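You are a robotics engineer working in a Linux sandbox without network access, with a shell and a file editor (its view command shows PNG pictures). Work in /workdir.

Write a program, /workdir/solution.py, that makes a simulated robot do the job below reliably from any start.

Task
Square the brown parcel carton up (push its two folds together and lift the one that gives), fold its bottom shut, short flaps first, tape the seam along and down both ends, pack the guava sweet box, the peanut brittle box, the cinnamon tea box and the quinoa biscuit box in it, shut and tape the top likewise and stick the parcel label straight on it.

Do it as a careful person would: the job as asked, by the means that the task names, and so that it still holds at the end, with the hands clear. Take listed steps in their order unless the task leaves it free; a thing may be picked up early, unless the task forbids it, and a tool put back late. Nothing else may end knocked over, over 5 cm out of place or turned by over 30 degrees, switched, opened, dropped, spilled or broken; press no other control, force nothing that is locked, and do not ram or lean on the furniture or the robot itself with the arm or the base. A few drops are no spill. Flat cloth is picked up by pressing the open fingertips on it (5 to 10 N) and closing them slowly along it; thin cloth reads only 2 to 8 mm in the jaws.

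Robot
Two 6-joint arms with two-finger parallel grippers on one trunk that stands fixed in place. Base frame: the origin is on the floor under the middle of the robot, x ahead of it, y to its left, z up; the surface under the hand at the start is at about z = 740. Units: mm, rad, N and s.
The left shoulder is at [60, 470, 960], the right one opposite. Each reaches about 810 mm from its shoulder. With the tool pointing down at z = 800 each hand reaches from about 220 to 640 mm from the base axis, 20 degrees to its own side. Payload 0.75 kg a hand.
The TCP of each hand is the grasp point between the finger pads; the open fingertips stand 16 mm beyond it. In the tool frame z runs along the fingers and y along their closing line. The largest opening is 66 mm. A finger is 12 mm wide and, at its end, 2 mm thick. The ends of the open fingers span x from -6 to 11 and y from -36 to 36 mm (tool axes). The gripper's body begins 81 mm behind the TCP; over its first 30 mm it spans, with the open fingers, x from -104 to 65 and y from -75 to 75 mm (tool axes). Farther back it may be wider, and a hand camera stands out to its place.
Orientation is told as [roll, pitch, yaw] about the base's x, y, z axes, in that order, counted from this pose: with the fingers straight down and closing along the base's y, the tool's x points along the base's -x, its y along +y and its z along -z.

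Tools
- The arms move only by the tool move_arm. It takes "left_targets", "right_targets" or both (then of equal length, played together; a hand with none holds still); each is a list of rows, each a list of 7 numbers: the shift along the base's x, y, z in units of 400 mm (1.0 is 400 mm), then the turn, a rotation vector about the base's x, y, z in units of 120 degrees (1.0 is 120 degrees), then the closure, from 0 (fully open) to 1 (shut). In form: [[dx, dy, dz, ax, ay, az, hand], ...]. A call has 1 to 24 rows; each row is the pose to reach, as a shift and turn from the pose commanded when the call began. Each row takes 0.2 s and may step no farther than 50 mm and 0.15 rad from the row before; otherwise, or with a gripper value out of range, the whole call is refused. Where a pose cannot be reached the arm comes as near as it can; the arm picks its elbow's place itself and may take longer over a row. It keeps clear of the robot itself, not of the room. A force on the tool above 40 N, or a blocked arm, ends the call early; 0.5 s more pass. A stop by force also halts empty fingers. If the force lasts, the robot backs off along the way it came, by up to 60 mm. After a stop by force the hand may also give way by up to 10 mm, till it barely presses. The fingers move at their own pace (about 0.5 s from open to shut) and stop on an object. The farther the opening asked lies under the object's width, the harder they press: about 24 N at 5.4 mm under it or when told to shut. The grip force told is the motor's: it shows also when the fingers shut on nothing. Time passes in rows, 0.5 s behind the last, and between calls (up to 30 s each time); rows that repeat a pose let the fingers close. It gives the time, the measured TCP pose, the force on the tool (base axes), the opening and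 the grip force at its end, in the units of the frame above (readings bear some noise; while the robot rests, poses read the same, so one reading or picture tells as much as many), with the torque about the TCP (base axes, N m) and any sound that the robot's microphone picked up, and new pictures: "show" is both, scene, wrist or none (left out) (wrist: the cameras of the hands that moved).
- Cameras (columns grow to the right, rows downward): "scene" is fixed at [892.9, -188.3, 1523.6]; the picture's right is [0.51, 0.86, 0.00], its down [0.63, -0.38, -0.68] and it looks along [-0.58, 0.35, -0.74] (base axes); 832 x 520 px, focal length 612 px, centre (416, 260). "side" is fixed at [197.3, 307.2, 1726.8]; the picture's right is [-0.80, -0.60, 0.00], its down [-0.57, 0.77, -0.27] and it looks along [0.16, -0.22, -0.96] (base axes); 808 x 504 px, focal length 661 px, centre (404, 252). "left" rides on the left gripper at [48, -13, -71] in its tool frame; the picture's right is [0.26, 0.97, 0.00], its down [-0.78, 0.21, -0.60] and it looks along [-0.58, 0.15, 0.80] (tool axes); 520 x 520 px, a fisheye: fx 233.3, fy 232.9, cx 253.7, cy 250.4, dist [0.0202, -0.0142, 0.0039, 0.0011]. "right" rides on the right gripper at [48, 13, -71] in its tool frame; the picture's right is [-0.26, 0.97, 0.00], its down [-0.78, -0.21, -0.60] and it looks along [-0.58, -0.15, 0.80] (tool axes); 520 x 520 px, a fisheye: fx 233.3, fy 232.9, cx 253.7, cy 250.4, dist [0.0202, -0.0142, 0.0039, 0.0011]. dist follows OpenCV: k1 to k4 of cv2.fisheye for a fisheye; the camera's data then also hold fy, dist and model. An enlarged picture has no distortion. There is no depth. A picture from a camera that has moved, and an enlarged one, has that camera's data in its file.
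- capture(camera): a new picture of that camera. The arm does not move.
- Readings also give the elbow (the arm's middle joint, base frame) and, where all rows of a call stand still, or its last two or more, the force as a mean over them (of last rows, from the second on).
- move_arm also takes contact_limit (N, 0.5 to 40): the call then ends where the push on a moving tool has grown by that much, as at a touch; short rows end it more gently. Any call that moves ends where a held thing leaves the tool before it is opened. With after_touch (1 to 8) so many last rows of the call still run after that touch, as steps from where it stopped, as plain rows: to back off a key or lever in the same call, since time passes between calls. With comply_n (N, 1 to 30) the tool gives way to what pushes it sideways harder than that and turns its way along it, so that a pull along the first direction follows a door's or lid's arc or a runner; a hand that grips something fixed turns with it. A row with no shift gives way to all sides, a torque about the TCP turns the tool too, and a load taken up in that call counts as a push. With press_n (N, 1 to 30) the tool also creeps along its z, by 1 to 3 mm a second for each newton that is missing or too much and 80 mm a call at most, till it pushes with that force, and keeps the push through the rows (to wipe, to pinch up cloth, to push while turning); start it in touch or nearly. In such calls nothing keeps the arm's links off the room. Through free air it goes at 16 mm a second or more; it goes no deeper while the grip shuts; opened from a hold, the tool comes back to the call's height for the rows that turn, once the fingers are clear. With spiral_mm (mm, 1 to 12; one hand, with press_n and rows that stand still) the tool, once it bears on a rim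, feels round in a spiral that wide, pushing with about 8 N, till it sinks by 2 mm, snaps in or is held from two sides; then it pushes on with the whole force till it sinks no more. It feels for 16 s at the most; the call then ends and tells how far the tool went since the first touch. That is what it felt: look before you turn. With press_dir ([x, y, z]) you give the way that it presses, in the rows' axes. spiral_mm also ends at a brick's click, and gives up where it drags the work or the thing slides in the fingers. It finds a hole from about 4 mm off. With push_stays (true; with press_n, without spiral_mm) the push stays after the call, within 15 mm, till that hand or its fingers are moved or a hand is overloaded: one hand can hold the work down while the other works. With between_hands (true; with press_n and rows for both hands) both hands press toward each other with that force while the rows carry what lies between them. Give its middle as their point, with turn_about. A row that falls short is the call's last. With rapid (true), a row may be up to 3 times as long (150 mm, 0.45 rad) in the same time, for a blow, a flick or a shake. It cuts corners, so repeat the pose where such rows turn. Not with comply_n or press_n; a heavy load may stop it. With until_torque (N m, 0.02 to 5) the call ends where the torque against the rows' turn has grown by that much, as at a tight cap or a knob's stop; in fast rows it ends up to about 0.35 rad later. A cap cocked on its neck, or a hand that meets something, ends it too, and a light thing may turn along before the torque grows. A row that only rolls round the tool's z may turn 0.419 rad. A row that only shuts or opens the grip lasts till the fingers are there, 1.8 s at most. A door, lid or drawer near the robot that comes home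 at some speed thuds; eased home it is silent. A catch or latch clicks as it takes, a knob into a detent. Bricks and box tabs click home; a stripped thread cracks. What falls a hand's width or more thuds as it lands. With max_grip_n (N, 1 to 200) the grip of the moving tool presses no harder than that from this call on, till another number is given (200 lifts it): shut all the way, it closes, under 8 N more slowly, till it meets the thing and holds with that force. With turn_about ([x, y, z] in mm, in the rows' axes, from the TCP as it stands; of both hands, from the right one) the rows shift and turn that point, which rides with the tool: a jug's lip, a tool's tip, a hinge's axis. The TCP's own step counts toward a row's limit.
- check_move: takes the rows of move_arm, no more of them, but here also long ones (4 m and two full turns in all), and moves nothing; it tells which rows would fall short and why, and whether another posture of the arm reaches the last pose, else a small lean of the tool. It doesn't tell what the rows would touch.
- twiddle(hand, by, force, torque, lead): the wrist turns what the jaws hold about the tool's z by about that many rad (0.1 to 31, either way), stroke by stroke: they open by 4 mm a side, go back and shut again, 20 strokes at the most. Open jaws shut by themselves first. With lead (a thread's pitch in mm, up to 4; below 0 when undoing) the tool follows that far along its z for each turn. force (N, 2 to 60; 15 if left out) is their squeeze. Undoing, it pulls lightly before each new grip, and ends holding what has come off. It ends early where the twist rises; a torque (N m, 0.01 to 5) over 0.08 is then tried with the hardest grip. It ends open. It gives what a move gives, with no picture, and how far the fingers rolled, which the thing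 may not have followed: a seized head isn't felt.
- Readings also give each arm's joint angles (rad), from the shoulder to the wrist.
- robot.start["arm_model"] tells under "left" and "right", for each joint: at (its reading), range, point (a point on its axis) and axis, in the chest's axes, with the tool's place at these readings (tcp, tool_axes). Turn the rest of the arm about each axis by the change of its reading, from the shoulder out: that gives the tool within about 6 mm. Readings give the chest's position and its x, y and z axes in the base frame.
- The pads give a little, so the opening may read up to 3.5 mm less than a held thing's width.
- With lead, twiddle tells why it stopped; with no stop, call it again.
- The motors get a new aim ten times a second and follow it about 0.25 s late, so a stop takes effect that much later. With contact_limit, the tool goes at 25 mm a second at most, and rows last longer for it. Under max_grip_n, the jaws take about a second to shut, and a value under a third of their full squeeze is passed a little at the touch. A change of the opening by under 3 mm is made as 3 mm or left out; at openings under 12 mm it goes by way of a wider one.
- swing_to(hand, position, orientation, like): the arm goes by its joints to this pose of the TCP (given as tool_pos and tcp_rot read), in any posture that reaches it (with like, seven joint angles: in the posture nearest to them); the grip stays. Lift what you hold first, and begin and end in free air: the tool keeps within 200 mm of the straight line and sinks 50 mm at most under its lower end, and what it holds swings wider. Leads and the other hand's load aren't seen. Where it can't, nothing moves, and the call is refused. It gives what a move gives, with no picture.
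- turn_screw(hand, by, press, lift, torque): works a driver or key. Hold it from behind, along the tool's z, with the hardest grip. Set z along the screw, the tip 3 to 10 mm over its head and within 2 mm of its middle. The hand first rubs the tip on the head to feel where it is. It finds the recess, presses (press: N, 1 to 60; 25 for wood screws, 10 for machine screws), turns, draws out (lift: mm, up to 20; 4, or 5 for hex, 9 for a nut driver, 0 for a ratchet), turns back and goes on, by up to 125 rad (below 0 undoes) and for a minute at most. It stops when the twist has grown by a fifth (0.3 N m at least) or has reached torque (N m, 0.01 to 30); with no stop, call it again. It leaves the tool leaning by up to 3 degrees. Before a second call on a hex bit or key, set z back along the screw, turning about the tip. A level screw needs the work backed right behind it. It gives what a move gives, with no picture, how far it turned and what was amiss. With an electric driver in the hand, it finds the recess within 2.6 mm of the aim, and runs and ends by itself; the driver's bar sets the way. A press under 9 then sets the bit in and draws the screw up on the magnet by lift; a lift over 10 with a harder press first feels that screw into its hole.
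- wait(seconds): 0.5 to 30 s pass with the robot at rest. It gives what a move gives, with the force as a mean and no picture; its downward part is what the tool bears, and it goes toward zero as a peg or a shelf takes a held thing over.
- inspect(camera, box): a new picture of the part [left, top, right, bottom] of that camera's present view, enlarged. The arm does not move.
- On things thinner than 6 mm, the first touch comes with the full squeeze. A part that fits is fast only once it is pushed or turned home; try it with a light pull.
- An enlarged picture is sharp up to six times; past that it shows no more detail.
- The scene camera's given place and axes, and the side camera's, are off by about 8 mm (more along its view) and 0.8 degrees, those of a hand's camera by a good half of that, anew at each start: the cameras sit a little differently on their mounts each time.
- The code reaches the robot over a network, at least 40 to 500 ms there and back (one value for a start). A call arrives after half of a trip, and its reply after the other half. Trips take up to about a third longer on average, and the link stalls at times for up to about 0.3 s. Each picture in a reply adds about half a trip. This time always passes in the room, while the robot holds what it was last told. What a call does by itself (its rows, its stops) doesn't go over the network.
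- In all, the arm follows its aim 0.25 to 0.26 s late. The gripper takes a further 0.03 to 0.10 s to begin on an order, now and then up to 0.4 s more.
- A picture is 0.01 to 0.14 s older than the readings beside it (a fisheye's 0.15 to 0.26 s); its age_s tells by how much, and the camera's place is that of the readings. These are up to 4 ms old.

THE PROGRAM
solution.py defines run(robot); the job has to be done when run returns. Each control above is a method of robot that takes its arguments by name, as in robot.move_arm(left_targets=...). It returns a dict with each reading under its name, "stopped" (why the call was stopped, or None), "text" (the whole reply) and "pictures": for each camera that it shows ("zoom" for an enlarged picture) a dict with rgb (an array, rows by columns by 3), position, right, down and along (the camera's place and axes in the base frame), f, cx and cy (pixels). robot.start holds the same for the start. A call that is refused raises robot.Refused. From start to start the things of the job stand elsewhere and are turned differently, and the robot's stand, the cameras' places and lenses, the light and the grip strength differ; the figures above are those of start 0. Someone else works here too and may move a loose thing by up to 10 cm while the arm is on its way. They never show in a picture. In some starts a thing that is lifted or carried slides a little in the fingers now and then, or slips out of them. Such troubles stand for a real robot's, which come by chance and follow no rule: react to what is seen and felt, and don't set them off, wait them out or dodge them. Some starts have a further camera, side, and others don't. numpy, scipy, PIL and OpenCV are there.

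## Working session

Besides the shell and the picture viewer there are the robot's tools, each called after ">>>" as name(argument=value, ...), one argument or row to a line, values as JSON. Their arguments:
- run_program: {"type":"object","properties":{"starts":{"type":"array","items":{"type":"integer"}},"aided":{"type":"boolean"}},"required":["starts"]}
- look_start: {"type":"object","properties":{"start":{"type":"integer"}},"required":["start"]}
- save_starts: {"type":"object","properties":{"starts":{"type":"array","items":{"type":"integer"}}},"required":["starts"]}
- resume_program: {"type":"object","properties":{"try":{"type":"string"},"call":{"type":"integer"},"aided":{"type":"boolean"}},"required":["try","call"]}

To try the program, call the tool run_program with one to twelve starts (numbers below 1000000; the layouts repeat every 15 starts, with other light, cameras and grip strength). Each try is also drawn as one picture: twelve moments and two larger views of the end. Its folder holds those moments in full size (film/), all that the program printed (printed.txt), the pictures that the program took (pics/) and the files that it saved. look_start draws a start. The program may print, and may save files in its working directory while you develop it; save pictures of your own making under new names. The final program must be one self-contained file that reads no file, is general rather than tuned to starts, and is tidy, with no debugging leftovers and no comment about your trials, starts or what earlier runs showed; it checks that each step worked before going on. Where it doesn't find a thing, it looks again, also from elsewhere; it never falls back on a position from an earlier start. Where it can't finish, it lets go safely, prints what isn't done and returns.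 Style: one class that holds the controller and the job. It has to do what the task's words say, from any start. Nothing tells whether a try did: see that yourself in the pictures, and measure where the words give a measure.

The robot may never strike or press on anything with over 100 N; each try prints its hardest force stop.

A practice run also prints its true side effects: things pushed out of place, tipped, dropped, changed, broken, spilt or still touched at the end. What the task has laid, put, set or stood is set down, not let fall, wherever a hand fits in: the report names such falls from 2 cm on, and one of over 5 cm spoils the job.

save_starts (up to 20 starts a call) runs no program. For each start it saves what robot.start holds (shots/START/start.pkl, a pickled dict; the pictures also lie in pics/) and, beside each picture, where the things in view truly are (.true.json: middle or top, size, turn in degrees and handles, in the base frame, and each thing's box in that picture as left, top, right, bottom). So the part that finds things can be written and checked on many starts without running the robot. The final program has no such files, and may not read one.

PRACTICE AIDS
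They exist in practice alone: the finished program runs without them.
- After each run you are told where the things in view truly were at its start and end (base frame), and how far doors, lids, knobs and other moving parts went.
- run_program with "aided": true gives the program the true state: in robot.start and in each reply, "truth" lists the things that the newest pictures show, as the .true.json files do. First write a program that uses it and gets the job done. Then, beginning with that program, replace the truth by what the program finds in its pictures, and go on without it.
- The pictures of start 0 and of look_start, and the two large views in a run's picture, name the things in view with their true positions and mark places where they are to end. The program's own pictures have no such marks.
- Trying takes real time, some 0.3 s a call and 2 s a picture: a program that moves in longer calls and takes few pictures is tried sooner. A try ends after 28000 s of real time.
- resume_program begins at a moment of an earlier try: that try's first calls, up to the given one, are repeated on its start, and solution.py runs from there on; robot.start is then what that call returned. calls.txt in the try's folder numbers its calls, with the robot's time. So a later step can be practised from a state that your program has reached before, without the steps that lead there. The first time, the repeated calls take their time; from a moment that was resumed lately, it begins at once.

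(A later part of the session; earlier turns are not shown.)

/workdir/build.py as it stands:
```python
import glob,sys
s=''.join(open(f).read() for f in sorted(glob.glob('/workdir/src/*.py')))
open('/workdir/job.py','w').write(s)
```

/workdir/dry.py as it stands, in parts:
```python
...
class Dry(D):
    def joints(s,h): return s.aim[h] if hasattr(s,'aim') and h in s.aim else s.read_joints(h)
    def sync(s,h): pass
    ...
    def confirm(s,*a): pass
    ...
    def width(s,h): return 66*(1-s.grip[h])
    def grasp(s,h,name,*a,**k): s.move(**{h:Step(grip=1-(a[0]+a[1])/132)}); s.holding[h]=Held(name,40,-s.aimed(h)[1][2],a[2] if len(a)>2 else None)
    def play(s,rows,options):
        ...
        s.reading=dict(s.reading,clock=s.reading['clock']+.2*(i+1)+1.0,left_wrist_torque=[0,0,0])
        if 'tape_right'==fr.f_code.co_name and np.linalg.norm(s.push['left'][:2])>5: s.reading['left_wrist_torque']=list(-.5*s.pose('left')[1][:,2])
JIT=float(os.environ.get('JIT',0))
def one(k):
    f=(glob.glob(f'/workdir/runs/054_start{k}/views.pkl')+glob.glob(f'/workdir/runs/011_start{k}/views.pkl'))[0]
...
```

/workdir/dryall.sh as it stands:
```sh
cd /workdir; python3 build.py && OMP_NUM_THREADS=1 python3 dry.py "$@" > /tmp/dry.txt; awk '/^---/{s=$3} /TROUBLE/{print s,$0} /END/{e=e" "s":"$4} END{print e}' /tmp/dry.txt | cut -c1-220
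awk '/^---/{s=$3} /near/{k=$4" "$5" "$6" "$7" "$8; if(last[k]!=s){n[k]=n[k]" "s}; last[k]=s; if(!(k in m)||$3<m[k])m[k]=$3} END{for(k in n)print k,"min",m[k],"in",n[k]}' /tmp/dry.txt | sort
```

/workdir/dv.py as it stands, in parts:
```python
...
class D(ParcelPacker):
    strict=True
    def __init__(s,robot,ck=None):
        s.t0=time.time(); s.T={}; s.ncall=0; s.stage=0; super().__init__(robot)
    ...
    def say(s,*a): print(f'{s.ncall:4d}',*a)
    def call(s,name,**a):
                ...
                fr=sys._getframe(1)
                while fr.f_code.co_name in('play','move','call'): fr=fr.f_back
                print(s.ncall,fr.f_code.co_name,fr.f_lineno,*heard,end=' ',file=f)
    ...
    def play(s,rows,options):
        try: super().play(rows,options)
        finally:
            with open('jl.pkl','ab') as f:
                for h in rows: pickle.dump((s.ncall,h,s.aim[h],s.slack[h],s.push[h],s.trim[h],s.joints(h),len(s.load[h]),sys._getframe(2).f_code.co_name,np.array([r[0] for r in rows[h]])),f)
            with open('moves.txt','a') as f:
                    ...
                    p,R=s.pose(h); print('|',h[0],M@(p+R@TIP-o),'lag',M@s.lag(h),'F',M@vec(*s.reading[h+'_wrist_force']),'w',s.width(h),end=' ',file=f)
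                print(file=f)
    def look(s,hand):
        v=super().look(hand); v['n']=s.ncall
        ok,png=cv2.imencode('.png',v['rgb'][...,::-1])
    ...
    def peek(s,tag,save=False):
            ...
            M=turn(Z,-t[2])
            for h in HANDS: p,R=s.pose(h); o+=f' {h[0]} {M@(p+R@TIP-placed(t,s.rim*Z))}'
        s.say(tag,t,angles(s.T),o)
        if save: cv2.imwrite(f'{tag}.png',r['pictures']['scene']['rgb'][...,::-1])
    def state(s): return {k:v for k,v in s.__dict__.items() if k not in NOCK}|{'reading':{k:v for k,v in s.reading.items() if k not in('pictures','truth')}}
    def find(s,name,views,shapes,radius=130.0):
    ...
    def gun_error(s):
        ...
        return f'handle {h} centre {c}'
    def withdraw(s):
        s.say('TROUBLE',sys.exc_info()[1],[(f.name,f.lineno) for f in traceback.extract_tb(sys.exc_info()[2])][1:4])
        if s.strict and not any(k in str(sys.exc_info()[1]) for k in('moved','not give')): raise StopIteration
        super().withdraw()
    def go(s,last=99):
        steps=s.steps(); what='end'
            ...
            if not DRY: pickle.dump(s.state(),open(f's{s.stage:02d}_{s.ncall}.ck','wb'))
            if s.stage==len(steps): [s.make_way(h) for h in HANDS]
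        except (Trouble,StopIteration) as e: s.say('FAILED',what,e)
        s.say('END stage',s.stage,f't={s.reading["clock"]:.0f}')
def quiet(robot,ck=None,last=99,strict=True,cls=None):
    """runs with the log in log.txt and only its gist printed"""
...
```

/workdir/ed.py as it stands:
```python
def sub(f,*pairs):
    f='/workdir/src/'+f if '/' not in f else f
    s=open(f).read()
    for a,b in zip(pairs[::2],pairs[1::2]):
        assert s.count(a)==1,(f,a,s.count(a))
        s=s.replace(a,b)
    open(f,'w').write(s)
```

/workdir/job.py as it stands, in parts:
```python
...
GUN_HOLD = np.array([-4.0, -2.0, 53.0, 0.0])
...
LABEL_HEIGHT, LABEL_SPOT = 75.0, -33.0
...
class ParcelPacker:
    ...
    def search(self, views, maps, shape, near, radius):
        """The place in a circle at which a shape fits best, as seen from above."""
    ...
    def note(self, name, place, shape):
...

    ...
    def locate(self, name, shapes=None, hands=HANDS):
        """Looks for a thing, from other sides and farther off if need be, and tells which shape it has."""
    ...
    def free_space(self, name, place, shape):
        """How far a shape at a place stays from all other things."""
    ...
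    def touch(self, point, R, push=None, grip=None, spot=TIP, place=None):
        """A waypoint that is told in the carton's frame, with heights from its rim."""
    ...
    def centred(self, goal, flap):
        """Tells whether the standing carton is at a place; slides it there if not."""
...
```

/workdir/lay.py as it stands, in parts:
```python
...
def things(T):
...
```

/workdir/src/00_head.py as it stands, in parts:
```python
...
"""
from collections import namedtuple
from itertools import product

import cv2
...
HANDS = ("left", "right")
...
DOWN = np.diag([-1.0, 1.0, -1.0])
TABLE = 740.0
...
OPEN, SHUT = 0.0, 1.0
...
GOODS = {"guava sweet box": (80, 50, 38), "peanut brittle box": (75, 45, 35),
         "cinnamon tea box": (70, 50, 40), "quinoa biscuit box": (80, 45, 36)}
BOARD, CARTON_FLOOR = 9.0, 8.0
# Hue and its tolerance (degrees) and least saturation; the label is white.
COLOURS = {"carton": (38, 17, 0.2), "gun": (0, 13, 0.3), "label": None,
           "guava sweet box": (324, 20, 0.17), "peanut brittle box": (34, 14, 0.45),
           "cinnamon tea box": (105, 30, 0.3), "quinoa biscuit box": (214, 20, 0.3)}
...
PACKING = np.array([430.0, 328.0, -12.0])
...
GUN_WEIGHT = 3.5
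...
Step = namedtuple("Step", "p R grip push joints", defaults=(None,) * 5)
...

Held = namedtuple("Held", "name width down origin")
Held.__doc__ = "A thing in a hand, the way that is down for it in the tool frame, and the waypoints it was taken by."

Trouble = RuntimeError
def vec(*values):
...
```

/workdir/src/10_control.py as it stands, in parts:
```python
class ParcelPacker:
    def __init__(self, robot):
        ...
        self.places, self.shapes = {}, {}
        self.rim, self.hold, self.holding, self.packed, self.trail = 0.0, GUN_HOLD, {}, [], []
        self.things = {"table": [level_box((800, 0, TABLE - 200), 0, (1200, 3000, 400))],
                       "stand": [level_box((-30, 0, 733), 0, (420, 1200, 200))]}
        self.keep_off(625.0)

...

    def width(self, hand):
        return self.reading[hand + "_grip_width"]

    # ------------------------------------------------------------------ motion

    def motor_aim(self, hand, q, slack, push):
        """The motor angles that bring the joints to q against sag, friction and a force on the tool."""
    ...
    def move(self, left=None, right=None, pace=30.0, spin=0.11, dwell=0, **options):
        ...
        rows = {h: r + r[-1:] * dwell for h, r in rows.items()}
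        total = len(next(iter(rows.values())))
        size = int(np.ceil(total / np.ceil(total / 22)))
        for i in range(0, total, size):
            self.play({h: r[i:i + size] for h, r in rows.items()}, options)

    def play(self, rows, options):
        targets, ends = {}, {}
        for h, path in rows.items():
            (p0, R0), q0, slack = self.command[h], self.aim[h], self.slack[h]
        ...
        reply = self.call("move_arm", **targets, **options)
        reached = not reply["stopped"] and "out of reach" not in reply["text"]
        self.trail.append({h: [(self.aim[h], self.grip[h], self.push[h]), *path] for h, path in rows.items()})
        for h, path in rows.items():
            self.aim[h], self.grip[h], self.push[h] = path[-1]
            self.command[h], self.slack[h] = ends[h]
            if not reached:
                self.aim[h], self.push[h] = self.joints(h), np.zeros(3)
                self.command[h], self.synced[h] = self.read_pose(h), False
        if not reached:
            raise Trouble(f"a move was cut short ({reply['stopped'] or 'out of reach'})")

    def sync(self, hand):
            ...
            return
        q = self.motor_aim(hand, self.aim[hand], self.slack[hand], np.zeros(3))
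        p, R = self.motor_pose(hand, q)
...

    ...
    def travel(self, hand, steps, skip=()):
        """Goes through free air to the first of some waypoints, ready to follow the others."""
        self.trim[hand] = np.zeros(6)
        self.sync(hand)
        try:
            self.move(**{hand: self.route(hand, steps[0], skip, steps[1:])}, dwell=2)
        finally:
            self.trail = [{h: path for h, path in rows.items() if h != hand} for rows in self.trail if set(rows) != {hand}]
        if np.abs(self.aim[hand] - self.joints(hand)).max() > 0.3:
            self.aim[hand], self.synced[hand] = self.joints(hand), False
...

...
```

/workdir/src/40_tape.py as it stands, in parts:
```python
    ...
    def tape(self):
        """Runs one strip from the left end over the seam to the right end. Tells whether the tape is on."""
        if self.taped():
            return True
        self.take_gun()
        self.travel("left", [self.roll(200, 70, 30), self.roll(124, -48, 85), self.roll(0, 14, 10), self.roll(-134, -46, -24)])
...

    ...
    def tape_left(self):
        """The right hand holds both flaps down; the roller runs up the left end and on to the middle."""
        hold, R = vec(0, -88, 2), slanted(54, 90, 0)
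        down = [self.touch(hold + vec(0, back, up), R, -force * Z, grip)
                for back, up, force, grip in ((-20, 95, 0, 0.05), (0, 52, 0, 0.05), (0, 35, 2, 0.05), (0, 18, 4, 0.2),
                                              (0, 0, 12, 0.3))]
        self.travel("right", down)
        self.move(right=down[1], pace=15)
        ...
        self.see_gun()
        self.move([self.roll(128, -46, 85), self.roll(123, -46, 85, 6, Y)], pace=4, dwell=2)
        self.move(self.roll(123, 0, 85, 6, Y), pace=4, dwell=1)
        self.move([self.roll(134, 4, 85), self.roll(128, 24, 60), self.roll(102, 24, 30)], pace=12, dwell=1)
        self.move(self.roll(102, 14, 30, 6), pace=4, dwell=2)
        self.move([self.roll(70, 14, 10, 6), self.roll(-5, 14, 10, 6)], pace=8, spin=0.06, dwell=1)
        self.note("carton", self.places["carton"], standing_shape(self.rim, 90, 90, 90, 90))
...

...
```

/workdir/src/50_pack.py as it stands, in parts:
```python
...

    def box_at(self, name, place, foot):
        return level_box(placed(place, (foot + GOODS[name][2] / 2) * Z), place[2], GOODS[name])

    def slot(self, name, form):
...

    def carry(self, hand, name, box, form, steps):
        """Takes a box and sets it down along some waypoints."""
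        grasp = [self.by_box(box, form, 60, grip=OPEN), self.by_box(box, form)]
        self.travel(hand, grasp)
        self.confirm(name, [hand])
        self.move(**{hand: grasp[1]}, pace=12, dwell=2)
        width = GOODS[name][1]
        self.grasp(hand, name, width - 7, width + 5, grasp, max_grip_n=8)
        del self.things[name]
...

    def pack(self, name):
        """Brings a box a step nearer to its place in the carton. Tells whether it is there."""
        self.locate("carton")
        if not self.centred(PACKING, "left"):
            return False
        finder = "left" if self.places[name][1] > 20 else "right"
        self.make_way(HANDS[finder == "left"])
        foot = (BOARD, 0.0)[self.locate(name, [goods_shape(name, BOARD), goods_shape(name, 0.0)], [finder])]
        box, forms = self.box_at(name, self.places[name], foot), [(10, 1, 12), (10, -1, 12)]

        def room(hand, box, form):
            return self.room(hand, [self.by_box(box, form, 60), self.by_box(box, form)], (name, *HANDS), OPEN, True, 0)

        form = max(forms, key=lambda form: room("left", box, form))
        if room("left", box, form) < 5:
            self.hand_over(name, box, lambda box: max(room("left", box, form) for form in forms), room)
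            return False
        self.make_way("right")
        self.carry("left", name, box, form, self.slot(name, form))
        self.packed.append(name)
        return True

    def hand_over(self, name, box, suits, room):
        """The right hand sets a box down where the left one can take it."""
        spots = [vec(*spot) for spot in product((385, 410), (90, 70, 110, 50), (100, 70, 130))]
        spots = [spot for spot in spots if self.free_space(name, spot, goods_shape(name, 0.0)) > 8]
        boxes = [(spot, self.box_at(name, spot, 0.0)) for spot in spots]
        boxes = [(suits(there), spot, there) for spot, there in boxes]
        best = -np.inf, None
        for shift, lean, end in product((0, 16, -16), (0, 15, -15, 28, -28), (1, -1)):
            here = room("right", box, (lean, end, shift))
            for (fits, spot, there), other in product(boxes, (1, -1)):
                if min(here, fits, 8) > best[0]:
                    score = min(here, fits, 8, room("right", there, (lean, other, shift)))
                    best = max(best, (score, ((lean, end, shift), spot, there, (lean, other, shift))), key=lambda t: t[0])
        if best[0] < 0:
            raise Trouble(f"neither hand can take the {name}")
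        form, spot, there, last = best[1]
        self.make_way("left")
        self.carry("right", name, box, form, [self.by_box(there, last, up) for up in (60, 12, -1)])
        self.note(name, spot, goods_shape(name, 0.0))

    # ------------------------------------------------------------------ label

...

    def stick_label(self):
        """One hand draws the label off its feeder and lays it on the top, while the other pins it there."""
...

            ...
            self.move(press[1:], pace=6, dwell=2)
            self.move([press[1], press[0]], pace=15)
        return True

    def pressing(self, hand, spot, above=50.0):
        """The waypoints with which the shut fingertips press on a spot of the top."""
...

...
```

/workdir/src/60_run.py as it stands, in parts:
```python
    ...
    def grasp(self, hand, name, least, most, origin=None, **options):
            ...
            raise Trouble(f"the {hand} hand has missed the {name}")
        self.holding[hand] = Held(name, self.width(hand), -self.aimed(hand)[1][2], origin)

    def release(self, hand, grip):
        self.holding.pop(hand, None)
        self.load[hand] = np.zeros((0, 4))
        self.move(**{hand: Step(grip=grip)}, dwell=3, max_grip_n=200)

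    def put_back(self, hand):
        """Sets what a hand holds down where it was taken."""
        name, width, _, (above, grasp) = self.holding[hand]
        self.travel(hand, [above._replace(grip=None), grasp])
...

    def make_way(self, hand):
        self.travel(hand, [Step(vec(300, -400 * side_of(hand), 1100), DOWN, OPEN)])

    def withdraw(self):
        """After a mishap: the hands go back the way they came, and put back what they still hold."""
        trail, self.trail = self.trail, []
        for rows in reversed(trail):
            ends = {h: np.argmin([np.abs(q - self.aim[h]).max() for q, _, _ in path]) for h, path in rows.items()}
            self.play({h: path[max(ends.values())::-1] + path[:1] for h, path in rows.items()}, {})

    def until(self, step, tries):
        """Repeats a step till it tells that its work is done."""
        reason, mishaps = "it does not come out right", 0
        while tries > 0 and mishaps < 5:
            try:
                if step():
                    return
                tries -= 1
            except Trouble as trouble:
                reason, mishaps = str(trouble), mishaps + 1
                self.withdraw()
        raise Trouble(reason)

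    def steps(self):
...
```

```bash
cd /workdir; cat > e1.py <<'E'
from ed import sub
sub('00_head.py',
'''Held = namedtuple("Held", "name width down origin")
Held.__doc__ = "A thing in a hand, the way that is down for it in the tool frame, and the waypoints it was taken by."''',
'''Held = namedtuple("Held", "name width least down origin")
Held.__doc__ = """A thing in a hand: the opening it reads and under which it is gone, the way that is down
for it in the tool frame, and the waypoints it was taken by."""''',
'''from collections import namedtuple
''','''import re
from collections import namedtuple
''')
sub('10_control.py',
'''        total = len(next(iter(rows.values())))
        size = int(np.ceil(total / np.ceil(total / 22)))
        for i in range(0, total, size):
            self.play({h: r[i:i + size] for h, r in rows.items()}, options)

    def play(self, rows, options):
        targets, ends = {}, {}
''','''        self.play_all(rows, options)

    def play_all(self, rows, options):
        total, done = len(next(iter(rows.values()))), 0
        size = int(np.ceil(total / np.ceil(total / 22)))
        while done < total:
            done += self.play({h: r[done:done + size] for h, r in rows.items()}, options)

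    def play(self, rows, options):
        """Makes one call of some rows, and tells how many of them are done."""
        targets, ends = {}, {}
''',
'''        reached = not reply["stopped"] and "out of reach" not in reply["text"]
        self.trail.append({h: [(self.aim[h], self.grip[h], self.push[h]), *path] for h, path in rows.items()})
        for h, path in rows.items():
            self.aim[h], self.grip[h], self.push[h] = path[-1]
            self.command[h], self.slack[h] = ends[h]
            if not reached:
                self.aim[h], self.push[h] = self.joints(h), np.zeros(3)
                self.command[h], self.synced[h] = self.read_pose(h), False
        if not reached:
            raise Trouble(f"a move was cut short ({reply['stopped'] or 'out of reach'})")
''','''        stop = reply["stopped"] or "out of reach" * ("out of reach" in reply["text"])
        row = re.search(r"in row (\\d+)", stop)
        rows = {h: path[:max(1, int(row[1])) if row else None] for h, path in rows.items()}
        self.trail.append({h: [(self.aim[h], self.grip[h], self.push[h]), *path] for h, path in rows.items()})
        for h, path in rows.items():
            self.aim[h], self.grip[h], self.push[h] = path[-1]
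            self.command[h], self.slack[h] = (self.read_pose(h), 0 * ends[h][1]) if stop else ends[h]
            self.synced[h] &= not stop
        for h, held in self.holding.items():
            if self.width(h) < held.least or f"({h} hand): the held thing left" in stop:
                self.lose(h)
                raise Trouble(f"the {held.name} has slipped from the {h} hand")
        if stop and "the held thing left" not in stop:
            for h in rows:
                self.aim[h], self.push[h] = self.joints(h), np.zeros(3)
            raise Trouble(f"a move was cut short ({stop})")
        return len(next(iter(rows.values())))

    def forget(self, hand):
        """The way that a hand has come is not to be gone back."""
        self.trail = [{h: path for h, path in rows.items() if h != hand} for rows in self.trail if set(rows) != {hand}]
''',
'''            self.trail = [{h: path for h, path in rows.items() if h != hand} for rows in self.trail if set(rows) != {hand}]
        if np.abs''','''            self.forget(hand)
        if np.abs''',
'''        self.trim[hand] = np.zeros(6)
        self.sync(hand)
''','''        self.trim[hand], self.push[hand] = np.zeros(6), GUN_WEIGHT * Z * self.has(hand, "gun")
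        self.sync(hand)
''',
'''        q = self.motor_aim(hand, self.aim[hand], self.slack[hand], np.zeros(3))''','''        q = self.motor_aim(hand, self.aim[hand], self.slack[hand], self.push[hand])''',
'''    def width(self, hand):
        return self.reading[hand + "_grip_width"]
''','''    def width(self, hand):
        return self.reading[hand + "_grip_width"]

    def has(self, hand, name):
        return hand in self.holding and self.holding[hand].name == name
''')
sub('60_run.py',
'''        self.holding[hand] = Held(name, self.width(hand), -self.aimed(hand)[1][2], origin)

    def release(self, hand, grip):
        self.holding.pop(hand, None)
        self.load[hand] = np.zeros((0, 4))
        self.move(**{hand: Step(grip=grip)}, dwell=3, max_grip_n=200)
''','''        self.holding[hand] = Held(name, self.width(hand), least, -self.aimed(hand)[1][2], origin)
        if origin:
            self.forget(hand)

    def release(self, hand, grip):
        self.holding.pop(hand, None)
        self.load[hand] = np.zeros((0, 4))
        self.move(**{hand: Step(grip=grip)}, dwell=3, max_grip_n=200)
        self.forget(hand)

    def lose(self, hand):
        """Notes that a thing has fallen from a hand; it is to be looked for under that hand."""
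        held, self.load[hand] = self.holding.pop(hand), np.zeros((0, 4))
        if held.origin:
            self.note(held.name, (*self.pose(hand)[0][:2], self.places[held.name][2]), self.shapes[held.name])
''',
'''        name, width, _, (above, grasp) = self.holding[hand]''','''        name, width, _, _, (above, grasp) = self.holding[hand]''',
'''        trail, self.trail = self.trail, []
        for rows in reversed(trail):
            ends = {h: np.argmin([np.abs(q - self.aim[h]).max() for q, _, _ in path]) for h, path in rows.items()}
            self.play({h: path[max(ends.values())::-1] + path[:1] for h, path in rows.items()}, {})
''','''        if self.has("left", "gun"):
            self.put_back("left")
        trail, self.trail = self.trail, []
        self.holding = {h: held for h, held in self.holding.items() if held.origin or held.name == "label"}
        for rows in reversed(trail):
            for h, path in rows.items():
                grips = np.minimum.accumulate([self.grip[h]] + [self.grip[h] if h in self.holding else grip
                                                                for _, grip, _ in path[::-1]])
                rows[h] = [(q, grip, push) for (q, _, push), grip in zip(path[::-1], grips[1:])]
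            self.play_all({h: path + path[-1:] * 2 for h, path in rows.items()}, {})
        self.trail = []
        for h, held in list(self.holding.items()):
            if held.origin:
                self.put_back(h)
''',
'''        reason, mishaps = "it does not come out right", 0
        while tries > 0 and mishaps < 5:
            try:
                if step():
                    return
                tries -= 1
            except Trouble as trouble:
                reason, mishaps = str(trouble), mishaps + 1
                self.withdraw()
        raise Trouble(reason)
''','''        reason, mishaps, upset = "it does not come out right", 0, False
        while tries > 0 and mishaps < 7:
            try:
                if upset:
                    self.withdraw()
                upset = False
                if step():
                    return
                tries -= 1
            except Trouble as trouble:
                reason, mishaps, upset = str(trouble), mishaps + 1, True
                self.mishap()
        raise Trouble(reason)

    def mishap(self):
        pass
''',
'''                break
        for h in HANDS:
            self.make_way(h)
''','''                break
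        self.finish()

    def finish(self):
        """Lets go of what is still held and takes the hands clear."""
        for ending in (self.withdraw, lambda: self.make_way("left"), lambda: self.make_way("right")):
            with suppress(Trouble):
                ending()
''')
sub('00_head.py','from itertools import product\n','from contextlib import suppress\nfrom itertools import product\n')
sub('60_run.py','''        self.travel(hand, [Step(vec(300, -400 * side_of(hand), 1100), DOWN, OPEN)])''',
'''        self.travel(hand, [Step(vec(300, -400 * side_of(hand), 1100), DOWN, None if hand in self.holding else OPEN)])''')
sub('40_tape.py',
'''        hold, R = vec(0, -88, 2), slanted(54, 90, 0)
        down = [self.touch(hold + vec(0, back, up), R, -force * Z, grip)
                for back, up, force, grip in ((-20, 95, 0, 0.05), (0, 52, 0, 0.05), (0, 35, 2, 0.05), (0, 18, 4, 0.2),
                                              (0, 0, 12, 0.3))]
''','''        hold = vec(0, -58, 2)
        down = [self.touch(hold + vec(0, back, up), slanted(lean, 90, 0), -force * Z, grip)
                for back, up, lean, force, grip in ((-20, 95, 58, 0, 0.05), (-10, 54, 60, 0, 0.05), (-8, 35, 62, 2, 0.05),
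                                                    (-4, 18, 64, 4, 0.2), (0, 0, 66, 18, 0.3))]
''',
'''        self.move([self.roll(128, -46, 85), self.roll(123, -46, 85, 6, Y)], pace=4, dwell=2)
        self.move(self.roll(123, 0, 85, 6, Y), pace=4, dwell=1)
        self.move([self.roll(134, 4, 85), self.roll(128, 24, 60), self.roll(102, 24, 30)], pace=12, dwell=1)
''','''        backing = self.touch(hold, Z, vec(0, 4, -18)).push
        self.move([self.roll(128, -46, 85), self.roll(123, -46, 85, 7, Y)], [Step(), Step(push=backing)], pace=4, dwell=2)
        self.move(self.roll(123, 0, 85, 7, Y), pace=4, dwell=1)
        self.move([self.roll(134, 4, 85), self.roll(128, 24, 60), self.roll(102, 24, 30)], Step(push=-12 * Z), pace=12, dwell=1)
''',
'''self.roll(-5, 14, 10, 6)], pace=8''','''self.roll(18, 14, 10, 6)], pace=8''')
sub('40_tape.py','''backing = self.touch(hold, Z, vec(0, 4, -18)).push''','''backing = 4 * heading(self.places["carton"][2] + 90) - 18 * Z''',
'''        if self.taped():
            return True
        self.take_gun()''','''        if self.taped():
            return True
        self.take_gun()''')
sub('50_pack.py',
'''    def box_at(self, name, place, foot):
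        return level_box(placed(place, (foot + GOODS[name][2] / 2) * Z), place[2], GOODS[name])
''','''    def box_at(self, name, place):
        foot = BOARD * (distance_to(self.things["board"], placed(place, Z)) < 0)
        return level_box(placed(place, (foot + GOODS[name][2] / 2) * Z), place[2], GOODS[name])

    def taking(self, name, form, place=None):
        """The waypoints that come down on a box at its place."""
        box = self.box_at(name, self.places[name] if place is None else place)
        return [self.by_box(box, form, 60, grip=OPEN), self.by_box(box, form)]

    def box_room(self, hand, name, form, place=None):
        return self.room(hand, self.taking(name, form, place), (name, *HANDS), OPEN, True, 0)
''',
'''    def carry(self, hand, name, box, form, steps):
        """Takes a box and sets it down along some waypoints."""
        grasp = [self.by_box(box, form, 60, grip=OPEN), self.by_box(box, form)]
        self.travel(hand, grasp)
        self.confirm(name, [hand])
        self.move(**{hand: grasp[1]}, pace=12, dwell=2)
        width = GOODS[name][1]
''','''    def carry(self, hand, name, form, steps):
        """Takes a box and sets it down along some waypoints."""
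        before, width = self.places[name], GOODS[name][1]
        self.travel(hand, self.taking(name, form))
        self.find(name, [self.look(hand)], [self.shapes[name]])
        if np.abs(self.places[name] - before).max() > 18:
            raise Trouble(f"the {name} has moved")
        box, grasp = self.box_at(name, self.places[name]), self.taking(name, form)
        self.move(**{hand: grasp}, pace=12, dwell=2)
''',
'''        self.locate("carton")
        if not self.centred(PACKING, "left"):
            return False
        finder = "left" if self.places[name][1] > 20 else "right"
        self.make_way(HANDS[finder == "left"])
        foot = (BOARD, 0.0)[self.locate(name, [goods_shape(name, BOARD), goods_shape(name, 0.0)], [finder])]
        box, forms = self.box_at(name, self.places[name], foot), [(10, 1, 12), (10, -1, 12)]

        def room(hand, box, form):
            return self.room(hand, [self.by_box(box, form, 60), self.by_box(box, form)], (name, *HANDS), OPEN, True, 0)

        form = max(forms, key=lambda form: room("left", box, form))
        if room("left", box, form) < 5:
            self.hand_over(name, box, lambda box: max(room("left", box, form) for form in forms), room)
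            return False
        self.make_way("right")
        self.carry("left", name, box, form, self.slot(name, form))
        self.packed.append(name)
        return True

    def hand_over(self, name, box, suits, room):
        """The right hand sets a box down where the left one can take it."""
        spots = [vec(*spot) for spot in product((385, 410), (90, 70, 110, 50), (100, 70, 130))]
        spots = [spot for spot in spots if self.free_space(name, spot, goods_shape(name, 0.0)) > 8]
        boxes = [(spot, self.box_at(name, spot, 0.0)) for spot in spots]
        boxes = [(suits(there), spot, there) for spot, there in boxes]
        best = -np.inf, None
        for shift, lean, end in product((0, 16, -16), (0, 15, -15, 28, -28), (1, -1)):
            here = room("right", box, (lean, end, shift))
            for (fits, spot, there), other in product(boxes, (1, -1)):
                if min(here, fits, 8) > best[0]:
                    score = min(here, fits, 8, room("right", there, (lean, other, shift)))
                    best = max(best, (score, ((lean, end, shift), spot, there, (lean, other, shift))), key=lambda t: t[0])
        if best[0] < 0:
            raise Trouble(f"neither hand can take the {name}")
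        form, spot, there, last = best[1]
        self.make_way("left")
        self.carry("right", name, box, form, [self.by_box(there, last, up) for up in (60, 12, -1)])
        self.note(name, spot, goods_shape(name, 0.0))
''','''        finder = "left" if self.places[name][1] > 20 else "right"
        if finder == "left":
            self.locate("carton")
            if not self.centred(PACKING, "left"):
                return False
        self.make_way(HANDS[finder == "left"])
        self.locate(name, hands=[finder])
        box = self.box_at(name, self.places[name])
        self.note(name, self.places[name], goods_shape(name, box.centre[2] - box.half[2] - TABLE))
        room, form = max((self.box_room("left", name, form), form) for form in PACKING_FORMS)
        if room < 5:
            self.hand_over(name)
            return False
        self.make_way("right")
        self.carry("left", name, form, self.slot(name, form))
        self.packed.append(name)
        self.look("left")
        return True

    def hand_over(self, name):
        """The right hand sets a box down where the left one can take it."""
        spots = [vec(*spot) for spot in product((385, 410), (90, 70, 110, 50), (100, 70, 130))]
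        spots = [(max(self.box_room("left", name, form, spot) for form in PACKING_FORMS), spot)
                 for spot in spots if self.free_space(name, spot, goods_shape(name, 0.0)) > 8]
        best = -np.inf, None
        for shift, lean, end in product((0, 16, -16), (0, 15, -15, 28, -28), (1, -1)):
            here = self.box_room("right", name, (lean, end, shift))
            for (fits, spot), other in product(spots, (1, -1)):
                if min(here, fits, 8) > best[0]:
                    score = min(here, fits, 8, self.box_room("right", name, (lean, other, shift), spot))
                    best = max(best, (score, ((lean, end, shift), spot, (lean, other, shift))), key=lambda t: t[0])
        if best[0] < 0:
            raise Trouble(f"neither hand can take the {name}")
        form, spot, last = best[1]
        self.make_way("left")
        self.carry("right", name, form, [self.by_box(self.box_at(name, spot), last, up) for up in (60, 12, -1)])
        self.note(name, spot, goods_shape(name, 0.0))
''',
'''            self.move([press[1], press[0]], pace=15)
        return True
''','''            self.move([press[1], press[0]], pace=15)
        self.locate("carton")
        return True
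''')
sub('00_head.py','''BOARD, CARTON_FLOOR = 9.0, 8.0
''','''BOARD, CARTON_FLOOR = 9.0, 8.0
# How the left hand may hold a box that it packs: its lean (degrees), the end it faces and its shift from the middle.
PACKING_FORMS = ((10, 1, 12), (10, -1, 12))
''')
sub('/workdir/dv.py',
'''    def withdraw(s):
''','''    def mishap(s):
''',
'''raise StopIteration
        super().withdraw()
''','''raise StopIteration
''',
'''        try: super().play(rows,options)
        finally:''','''        try:
            n=super().play(rows,options)
            if s.probe and 'left' in rows and s.has('left','gun') and np.linalg.norm(s.push['left'][:2])>5 and s.push['left'][1]<0: s.pending2=1
            return n
        finally:''',
'''                print(file=f)
''','''                print(file=f)
            if s.__dict__.pop('pending2',0): s.peek('wall'); s.say('   ',*(vec(*s.T[k].get('pivot',s.T[k]['centre'])) for k in s.T if 'flap' in k and ('front' in k or 'back' in k)),s.gun_error())
''',
'''    strict=True
''','''    strict=True; probe=True
''',
"while fr.f_code.co_name in('play','move','call')","while fr.f_code.co_name in('play','play_all','move','call')",
"sys._getframe(2).f_code.co_name,np.array","sys._getframe(3).f_code.co_name,np.array",
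'''            if s.stage==len(steps): [s.make_way(h) for h in HANDS]
        except (Trouble,StopIteration) as e: s.say('FAILED',what,e)
''','''        except (Trouble,StopIteration) as e: s.say('FAILED',what,e)
        if not s.strict or s.stage==len(steps): s.finish()
''')
sub('/workdir/dry.py',"Held(name,40,","Held(name,40,-5,","while fr.f_code.co_name in('play','move','call')","while fr.f_code.co_name in('play','play_all','move','call')",
"""-.5*s.pose('left')[1][:,2])
""","""-.5*s.pose('left')[1][:,2])
        return i+1
""")
E
python3 e1.py && time bash dryall.sh 0 3 6 10 13 11
```

```text
 0:20 3:20 6:20 10:20 13:20 11:20
right left crease_short 1195  min -1 in  3 6 10 13 11
right left crease_short 1196  min 7 in  3 6 10 13 11
right left crease_short 1201  min -1 in  3 6 10 13 11
real	1m6.273s
user	1m52.977s
sys	0m0.232s
```

```bash
cd /workdir; python3 - <<'E'
from ed import sub
sub('60_run.py','''        held, self.load[hand] = self.holding.pop(hand), np.zeros((0, 4))
''','''        held, self.load[hand] = self.holding.pop(hand), np.zeros((0, 4))
        self.forget(hand)
''')
E
python3 build.py; OMP_NUM_THREADS=1 python3 dry.py 3 | grep -v "^ *[0-9]*   loca" | cut -c1-150
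```

```text
--- start 3
   0 == 0 find the things t=0/0
   1 == 1 square the carton t=2/0
   3   slide [479.1 174.6 -12.2] [449. 220. -15.]
  10   folds [449. 220. -15.] 2 (0, 0)
  29 == 2 stand it bottom up t=102/2
  44 == 3 fold the bottom's short flaps t=145/2
  58 == 4 crease the bottom's left flap t=196/3
  65 == 5 crease the bottom's right flap t=213/3
  72 == 6 fold the bottom's long flaps t=232/3
 117 == 7 tape the bottom t=341/4
 168 == 8 lay it on its side t=510/5
 184 == 9 stand it upright t=563/6
 200 == 10 pack the guava sweet box t=609/7
 230 == 11 pack the peanut brittle box t=698/7
 260 == 12 pack the cinnamon tea box t=795/8
 289 == 13 pack the quinoa biscuit box t=884/9
 320 == 14 fold the top's short flaps t=982/10
 344 == 15 crease the top's left flap t=1063/11
 351 == 16 crease the top's right flap t=1080/11
 355    near -1 right left crease_short 1195
 356    near 7 right left crease_short 1196
 358    near -1 right left crease_short 1201
 358 == 17 fold the top's long flaps t=1099/11
 403 == 18 tape the top t=1208/12
 452 == 19 stick the label on t=1372/13
 503 END stage 20 t=1528
```

```bash
cd /workdir; python3 - <<'E'
from ed import sub
sub('30_carton.py','''        self.locate("carton")
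        steps = [self.touch(vec(35,''','''        self.locate("carton")
        self.make_way("right")
        steps = [self.touch(vec(35,''')
s=open('src/50_pack.py').read()
i=s.index('    def stick_label(self):'); j=s.index('    def pressing(self')
s=s[:i]+'''    def take_label(self):
        """The hand that has more room for it draws the label off its feeder."""
        def room(form):
            return min(20, self.ease(form[0], self.label_laying(form))[0],
                       self.room(form[0], self.label_taking(form), ("label", *HANDS), 0.55)) - 0.3 * abs(form[1])

        self.locate("carton")
        self.make_way("left")
        self.locate("label", hands=["right"])
        self.label_form = form = max(product(HANDS, range(-30, 31, 5), (1, -1)), key=room)
        hand, steps = form[0], self.label_taking(form)
        self.make_way(HANDS[hand == "left"])
        self.travel(hand, steps)
        self.confirm("label", [hand])
        self.move(**{hand: steps[1:3]}, pace=8, dwell=2)
        self.grasp(hand, "label", -1.0, 4.0)
        self.load[hand] = np.array([[*(self.label_pinch(form, 15).T @ vec(x, y, -0.5 * x)), 25]
                                    for x, y in product((35, 80), (-20, 20))])
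        for step, pace in zip(steps[3:], (2, 5, 15)):
            self.move(**{hand: step}, pace=pace)
        self.look(hand)

    def stick_label(self):
        """One hand lays the label on the top, and lets go while the other pins it there."""
        if not any(self.has(h, "label") for h in HANDS):
            self.take_label()
        hand, steps = self.label_form[0], self.label_laying(self.label_form)
        other = HANDS[hand == "left"]
        self.travel(hand, steps)
        self.look(hand)
        self.move(**{hand: steps[1]}, pace=12)
        self.holding.pop(hand)
        self.move(**{hand: steps[2:5]}, pace=3, dwell=2)
        self.load[hand] = np.zeros((0, 4))
        pin = self.pressing(other, vec(LABEL_SPOT, 35 * side_of(hand), 0))
        self.travel(other, pin)
        self.look(other)
        self.move(**{other: pin[1:]}, pace=6, dwell=2)
        self.release(hand, 0.8)
        self.move(**{hand: steps[5]}, pace=3)
        self.move(**{hand: steps[6]}, pace=15)
        self.move(**{other: [pin[1], pin[0]]}, pace=15)
        self.locate("carton")
        self.make_way("right")
        for x, y in product((23, -23), (45, 0, -45)):
            press = self.pressing("left", vec(LABEL_SPOT + x, y * np.sign(x), 0), 30)
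            self.travel("left", press)
            self.move(press[1:], pace=6, dwell=2)
            self.move([press[1], press[0]], pace=15)
        self.locate("carton")
        return True

'''+s[j:]
open('src/50_pack.py','w').write(s)
sub('10_control.py','''self.packed, self.trail = 0.0, GUN_HOLD, {}, [], []
''','''self.packed, self.trail = 0.0, GUN_HOLD, {}, [], []
        self.label_form = None
''')
E
time bash dryall.sh; cat > solution.py <<'E'
import sys; sys.path.insert(0,'/workdir')
from dv import *
def run(robot): quiet(robot,strict=False)
E
df -h /workdir | tail -1; du -sh runs; free -g | head -2
```

```text
 0:20 1:20 2:20 3:20 4:20 5:20 6:20 7:20 8:20 9:20 10:20 11:20 12:20 13:20 14:20
background left both 1041  min 5 in  2
background left put_back 1590  min -37 in  9
background left take_gun 1307  min -37 in  9
background left travel 655  min -37 in  9
gun left push_folds 1049  min 4 in  2
gun left push_folds 1050  min 3 in  2
label left take_label 1522  min -60 in  1 2 3 11
label right carry 1432  min 2 in  2
label right grasp 19  min 8 in  2
label right take_label 1522  min -60 in  4 5 6 7 8 9 10 12 13 14
lim left travel 655  min 6 in  1
peanut brittle box right both min 7 in  14
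peanut brittle box right feel_table min 1 in  9 14
peanut brittle box right settle min 7 in  14
reach left carry 1432  min 8 in  9
reach left carry 1437  min 8 in  9
reach left stand_up 1099  min 6 in  4 5
reach left travel 655  min 8 in  9
reach right travel 655  min 6 in  5
shoulder left slide 1015  min -4 in  7
/dev/vda        252G  4.9G   77G   6% /
3.4G	runs
               total        used        free      shared  buff/cache   available
Mem:               3           0           3           0           0           3
real	2m26.132s
user	4m36.780s
sys	0m0.224s
```

>>> run_program(
  starts=[15,16,17,20,21,22,23,24,25,26,27,29],
  aided=true,
)

```text
start 15: the program ran to its end; ended at 1099 s after 419 calls; force stops 0; side effects: none; picture: runs/075_start15/film.png
truly, at the start (base frame, mm): brown parcel carton middle [411.0, 283.0, 742.0], turned -56.0 degrees; guava sweet box middle [348.0, -59.0, 768.0], turned -92.0 degrees; brown parcel carton inside top [374.0, 258.0, 818.0], turned -56.0 degrees; peanut brittle box middle [344.0, -171.0, 766.0], turned -92.0 degrees; cinnamon tea box middle [434.0, -62.0, 769.0], turned -92.0 degrees; quinoa biscuit box middle [430.0, -174.0, 767.0], turned -92.0 degrees; parcel label middle [548.0, -21.0, 815.0], turned -96.0 degrees; goods board middle [389.0, -116.0, 744.0], turned -92.0 degrees; brown parcel carton left bottom flap middle [321.0, 265.0, 748.0], turned to 0.0 degrees (shut 90.0, open 0.0); brown parcel carton front bottom flap middle [337.0, 233.0, 742.0], turned to 0.0 degrees (shut 90.0, open 0.0); brown parcel carton left wall middle [391.0, 312.0, 748.0], turned to 2.0 degrees (shut 90.0, open 0.0); brown parcel carton back bottom flap middle [420.0, 109.0, 751.0],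 turned to 0.0 degrees (shut 90.0, open 0.0); brown parcel carton left top flap middle [462.0, 359.0, 748.0], turned to 0.0 degrees (shut 90.0, open 0.0); label feeder middle [574.0, -24.0, 777.0], turned -96.0 degrees; brown parcel carton back wall middle [494.0, 158.0, 751.0], turned to 178.0 degrees (shut 90.0, open 0.0); brown parcel carton front top flap middle [485.0, 332.0, 742.0], turned to 0.0 degrees (shut 90.0, open 0.0)
truly, at the end (base frame, mm): brown parcel carton middle [504.0, 310.0, 792.0], turned -103.0 degrees; guava sweet box middle [369.0, -81.0, 768.0], turned -93.0 degrees; brown parcel carton inside top [429.0, 327.0, 748.0], turned -103.0 degrees; peanut brittle box middle [344.0, -171.0, 766.0], turned -92.0 degrees; cinnamon tea box middle [434.0, -62.0, 769.0], turned -92.0 degrees; quinoa biscuit box middle [430.0, -174.0, 767.0], turned -92.0 degrees; parcel label middle [548.0, -21.0, 815.0], turned -96.0 degrees; brown parcel carton back top flap middle [354.0, 341.0, 881.0], turned to 1.3 degrees (shut 90.0, open 0.0); brown parcel carton left top flap middle [453.0, 435.0, 877.0], turned to 0.0 degrees (shut 90.0, open 0.0); brown parcel carton right top flap middle [404.0, 217.0, 877.0], turned to 0.1 degrees (shut 90.0, open 0.0); brown parcel carton front top flap middle [504.0, 311.0, 881.0], turned to 0.2 degrees (shut 90.0, open 0.0); brown parcel carton back wall middle [353.0, 341.0, 792.0], turned to 91.2 degrees (shut 90.0, open 0.0); brown parcel carton left wall middle [453.0, 435.0, 792.0], turned to 88.8 degrees (shut 90.0, open 0.0); brown parcel carton right wall middle [404.0, 217.0, 792.0], turned to 88.8 degrees (shut 90.0, open 0.0); brown parcel carton back bottom flap middle [391.0, 333.0, 742.0], turned to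 90.2 degrees (shut 90.0, open 0.0); brown parcel carton left bottom flap middle [445.0, 398.0, 746.0], turned to 89.9 degrees (shut 90.0, open 0.0)
truly, parts that move: brown parcel carton left bottom flap turns from 90 (shut) to 0 (open) degrees: 0 at the start, 0 to 141.7 on the way, 89.9 at the end; brown parcel carton front bottom flap turns from 90 (shut) to 0 (open) degrees: 0 at the start, -0.4 to 90.3 on the way, 90.2 at the end; brown parcel carton left wall turns from 90 (shut) to 0 (open) degrees: 2 at the start, 2 to 135 on the way, 88.8 at the end; brown parcel carton back bottom flap turns from 90 (shut) to 0 (open) degrees: 0 at the start, -4.5 to 90.3 on the way, 90.2 at the end; brown parcel carton left top flap turns from 90 (shut) to 0 (open) degrees: 0 at the start, 0 to 0 on the way, 0 at the end; brown parcel carton back wall turns from 90 (shut) to 0 (open) degrees: 178 at the start, 45 to 178 on the way, 91.2 at the end; brown parcel carton front top flap turns from 90 (shut) to 0 (open) degrees: 0 at the start, -3.8 to 5 on the way, 0.2 at the end; brown parcel carton back top flap turns from 90 (shut) to 0 (open) degrees: 0 at the start, -0.3 to 3.4 on the way, 1.3 at the end
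 379 TROUBLE the guava sweet box has moved [('<lambda>', 1645), ('pack', 1460), ('carry', 1430)]
 386 TROUBLE the guava sweet box has moved [('<lambda>', 1645), ('pack', 1457), ('hand_over', 1481)]
 392 TROUBLE the guava sweet box has moved [('<lambda>', 1645), ('pack', 1457), ('hand_over', 1481)]
 398 TROUBLE the guava sweet box has moved [('<lambda>', 1645), ('pack', 1457), ('hand_over', 1481)]
 404 TROUBLE the guava sweet box has moved [('<lambda>', 1645), ('pack', 1457), ('hand_over', 1481)]
 410 TROUBLE the guava sweet box has moved [('<lambda>', 1645), ('pack', 1457), ('hand_over', 1481)]
 416 TROUBLE the guava sweet box has moved [('<lambda>', 1645), ('pack', 1457), ('hand_over', 1481)]
 416 FAILED pack the guava sweet box the guava sweet box has moved
 419 END stage 10 t=1099

start 16: the program ran to its end; ended at 1322 s after 543 calls; force stops 0; side effects: none; picture: runs/075_start16/film.png
truly, at the start (base frame, mm): guava sweet box middle [366.0, 4.0, 768.0], turned -104.0 degrees; brown parcel carton inside top [406.0, 357.0, 818.0], turned -91.0 degrees; peanut brittle box middle [340.0, -105.0, 766.0], turned -104.0 degrees; cinnamon tea box middle [450.0, -17.0, 769.0], turned -104.0 degrees; quinoa biscuit box middle [424.0, -125.0, 767.0], turned -104.0 degrees; parcel label middle [562.0, 6.0, 815.0], turned -102.0 degrees; brown parcel carton left wall middle [451.0, 392.0, 748.0], turned to 2.0 degrees (shut 90.0, open 0.0); brown parcel carton left bottom flap middle [366.0, 393.0, 748.0], turned to 0.0 degrees (shut 90.0, open 0.0); brown parcel carton front bottom flap middle [361.0, 358.0, 742.0], turned to 0.0 degrees (shut 90.0, open 0.0); brown parcel carton left top flap middle [536.0, 391.0, 748.0], turned to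 0.0 degrees (shut 90.0, open 0.0); brown parcel carton front top flap middle [539.0, 356.0, 742.0], turned to 0.0 degrees (shut 90.0, open 0.0); brown parcel carton back wall middle [449.0, 207.0, 751.0], turned to 178.0 degrees (shut 90.0, open 0.0); brown parcel carton back bottom flap middle [360.0, 208.0, 751.0], turned to 0.0 degrees (shut 90.0, open 0.0); red tape gun middle [476.0, 631.0, 769.0], turned 8.0 degrees; brown parcel carton back top flap middle [537.0, 206.0, 751.0], turned to 0.0 degrees (shut 90.0, open 0.0); brown parcel carton right wall middle [448.0, 171.0, 744.0], turned to 2.0 degrees (shut 90.0, open 0.0)
truly, at the end (base frame, mm): brown parcel carton middle [344.0, 220.0, 866.0], turned -118.0 degrees; guava sweet box middle [366.0, 4.0, 768.0], turned -104.0 degrees; brown parcel carton inside top [412.0, 184.0, 911.0], turned -118.0 degrees; peanut brittle box middle [340.0, -105.0, 766.0], turned -104.0 degrees; cinnamon tea box middle [450.0, -17.0, 769.0], turned -104.0 degrees; quinoa biscuit box middle [424.0, -125.0, 767.0], turned -104.0 degrees; parcel label middle [562.0, 6.0, 815.0], turned -102.0 degrees; brown parcel carton front bottom flap middle [378.0, 202.0, 917.0], turned to 90.3 degrees (shut 90.0, open 0.0); brown parcel carton left bottom flap middle [444.0, 247.0, 913.0], turned to 89.9 degrees (shut 90.0, open 0.0); brown parcel carton left wall middle [463.0, 280.0, 866.0], turned to 88.3 degrees (shut 90.0, open 0.0); brown parcel carton back bottom flap middle [444.0, 162.0, 917.0], turned to 90.2 degrees (shut 90.0, open 0.0); red tape gun middle [416.0, 393.0, 767.0], turned 134.0 degrees; brown parcel carton right bottom flap middle [377.0, 116.0, 913.0], turned to 89.9 degrees (shut 90.0, open 0.0); brown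 parcel carton front top flap middle [344.0, 220.0, 778.0], turned to -0.2 degrees (shut 90.0, open 0.0); brown parcel carton left top flap middle [463.0, 280.0, 782.0], turned to -0.1 degrees (shut 90.0, open 0.0); brown parcel carton back wall middle [477.0, 144.0, 866.0], turned to 91.7 degrees (shut 90.0, open 0.0)
truly, parts that move: brown parcel carton left wall turns from 90 (shut) to 0 (open) degrees: 2 at the start, 2 to 135 on the way, 88.3 at the end; brown parcel carton left bottom flap turns from 90 (shut) to 0 (open) degrees: 0 at the start, 0 to 142.5 on the way, 89.9 at the end; brown parcel carton front bottom flap turns from 90 (shut) to 0 (open) degrees: 0 at the start, -0.2 to 90.3 on the way, 90.3 at the end; brown parcel carton left top flap turns from 90 (shut) to 0 (open) degrees: 0 at the start, -0.1 to 0 on the way, -0.1 at the end; brown parcel carton front top flap turns from 90 (shut) to 0 (open) degrees: 0 at the start, -0.7 to 1 on the way, -0.2 at the end; brown parcel carton back wall turns from 90 (shut) to 0 (open) degrees: 178 at the start, 45 to 178 on the way, 91.7 at the end; brown parcel carton back bottom flap turns from 90 (shut) to 0 (open) degrees: 0 at the start, -3 to 90.3 on the way, 90.2 at the end; brown parcel carton back top flap turns from 90 (shut) to 0 (open) degrees: 0 at the start, 0 to 3.3 on the way, 1.2 at the end
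 435 !! stopped in row 19 (left hand): the held thing left the tool; the commanded pose is now the measured one
 435 TROUBLE the gun has slipped from the left hand [('tape', 1339), ('put_back', 1589), ('travel', 655)]
 443 TROUBLE a move was cut short (out of reach) [('tape', 1332), ('taped', 1269), ('locate', 894)]
 497 !! stopped in row 10 (left hand): the held thing left the tool; the commanded pose is now the measured one
 497 TROUBLE the gun has slipped from the left hand [('tape', 1339), ('put_back', 1589), ('travel', 655)]
 503 TROUBLE a move was cut short (out of reach) [('tape', 1332), ('taped', 1269), ('locate', 894)]
 519 TROUBLE the left hand has no room for its next move [('tape', 1334), ('take_gun', 1298), ('choose', 609)]
 530 TROUBLE the left hand has no room for its next move [('tape', 1334), ('take_gun', 1298), ('choose', 609)]
 541 TROUBLE the left hand has no room for its next move [('tape', 1334), ('take_gun', 1298), ('choose', 609)]
 541 FAILED tape the bottom the left hand has no room for its next move
 543 END stage 7 t=1322

start 17: the program ran to its end; ended at 1340 s after 547 calls; force stops 8, the hardest at 53 N; side effects: none; picture: runs/075_start17/film.png
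truly, at the start (base frame, mm): brown parcel carton middle [387.0, 307.0, 742.0], turned -94.0 degrees; guava sweet box middle [353.0, -47.0, 768.0], turned -91.0 degrees; brown parcel carton inside top [342.0, 310.0, 818.0], turned -94.0 degrees; peanut brittle box middle [352.0, -159.0, 766.0], turned -91.0 degrees; cinnamon tea box middle [439.0, -48.0, 769.0], turned -91.0 degrees; quinoa biscuit box middle [438.0, -160.0, 767.0], turned -91.0 degrees; parcel label middle [536.0, -28.0, 815.0], turned -91.0 degrees; brown parcel carton left wall middle [389.0, 342.0, 748.0], turned to 2.0 degrees (shut 90.0, open 0.0); brown parcel carton left top flap middle [474.0, 337.0, 748.0], turned to 0.0 degrees (shut 90.0, open 0.0); brown parcel carton front top flap middle [476.0, 302.0, 742.0], turned to 0.0 degrees (shut 90.0, open 0.0); brown parcel carton left bottom flap middle [304.0, 348.0, 748.0], turned to 0.0 degrees (shut 90.0, open 0.0); brown parcel carton front bottom flap middle [298.0, 313.0, 742.0], turned to 0.0 degrees (shut 90.0, open 0.0); brown parcel carton back wall middle [378.0, 158.0, 751.0], turned to 178.0 degrees (shut 90.0, open 0.0); brown parcel carton back top flap middle [466.0, 152.0, 751.0], turned to 0.0 degrees (shut 90.0, open 0.0); brown parcel carton back bottom flap middle [289.0, 163.0, 751.0], turned to 0.0 degrees (shut 90.0, open 0.0); brown parcel carton right wall middle [375.0, 122.0, 744.0], turned to 2.0 degrees (shut 90.0, open 0.0)
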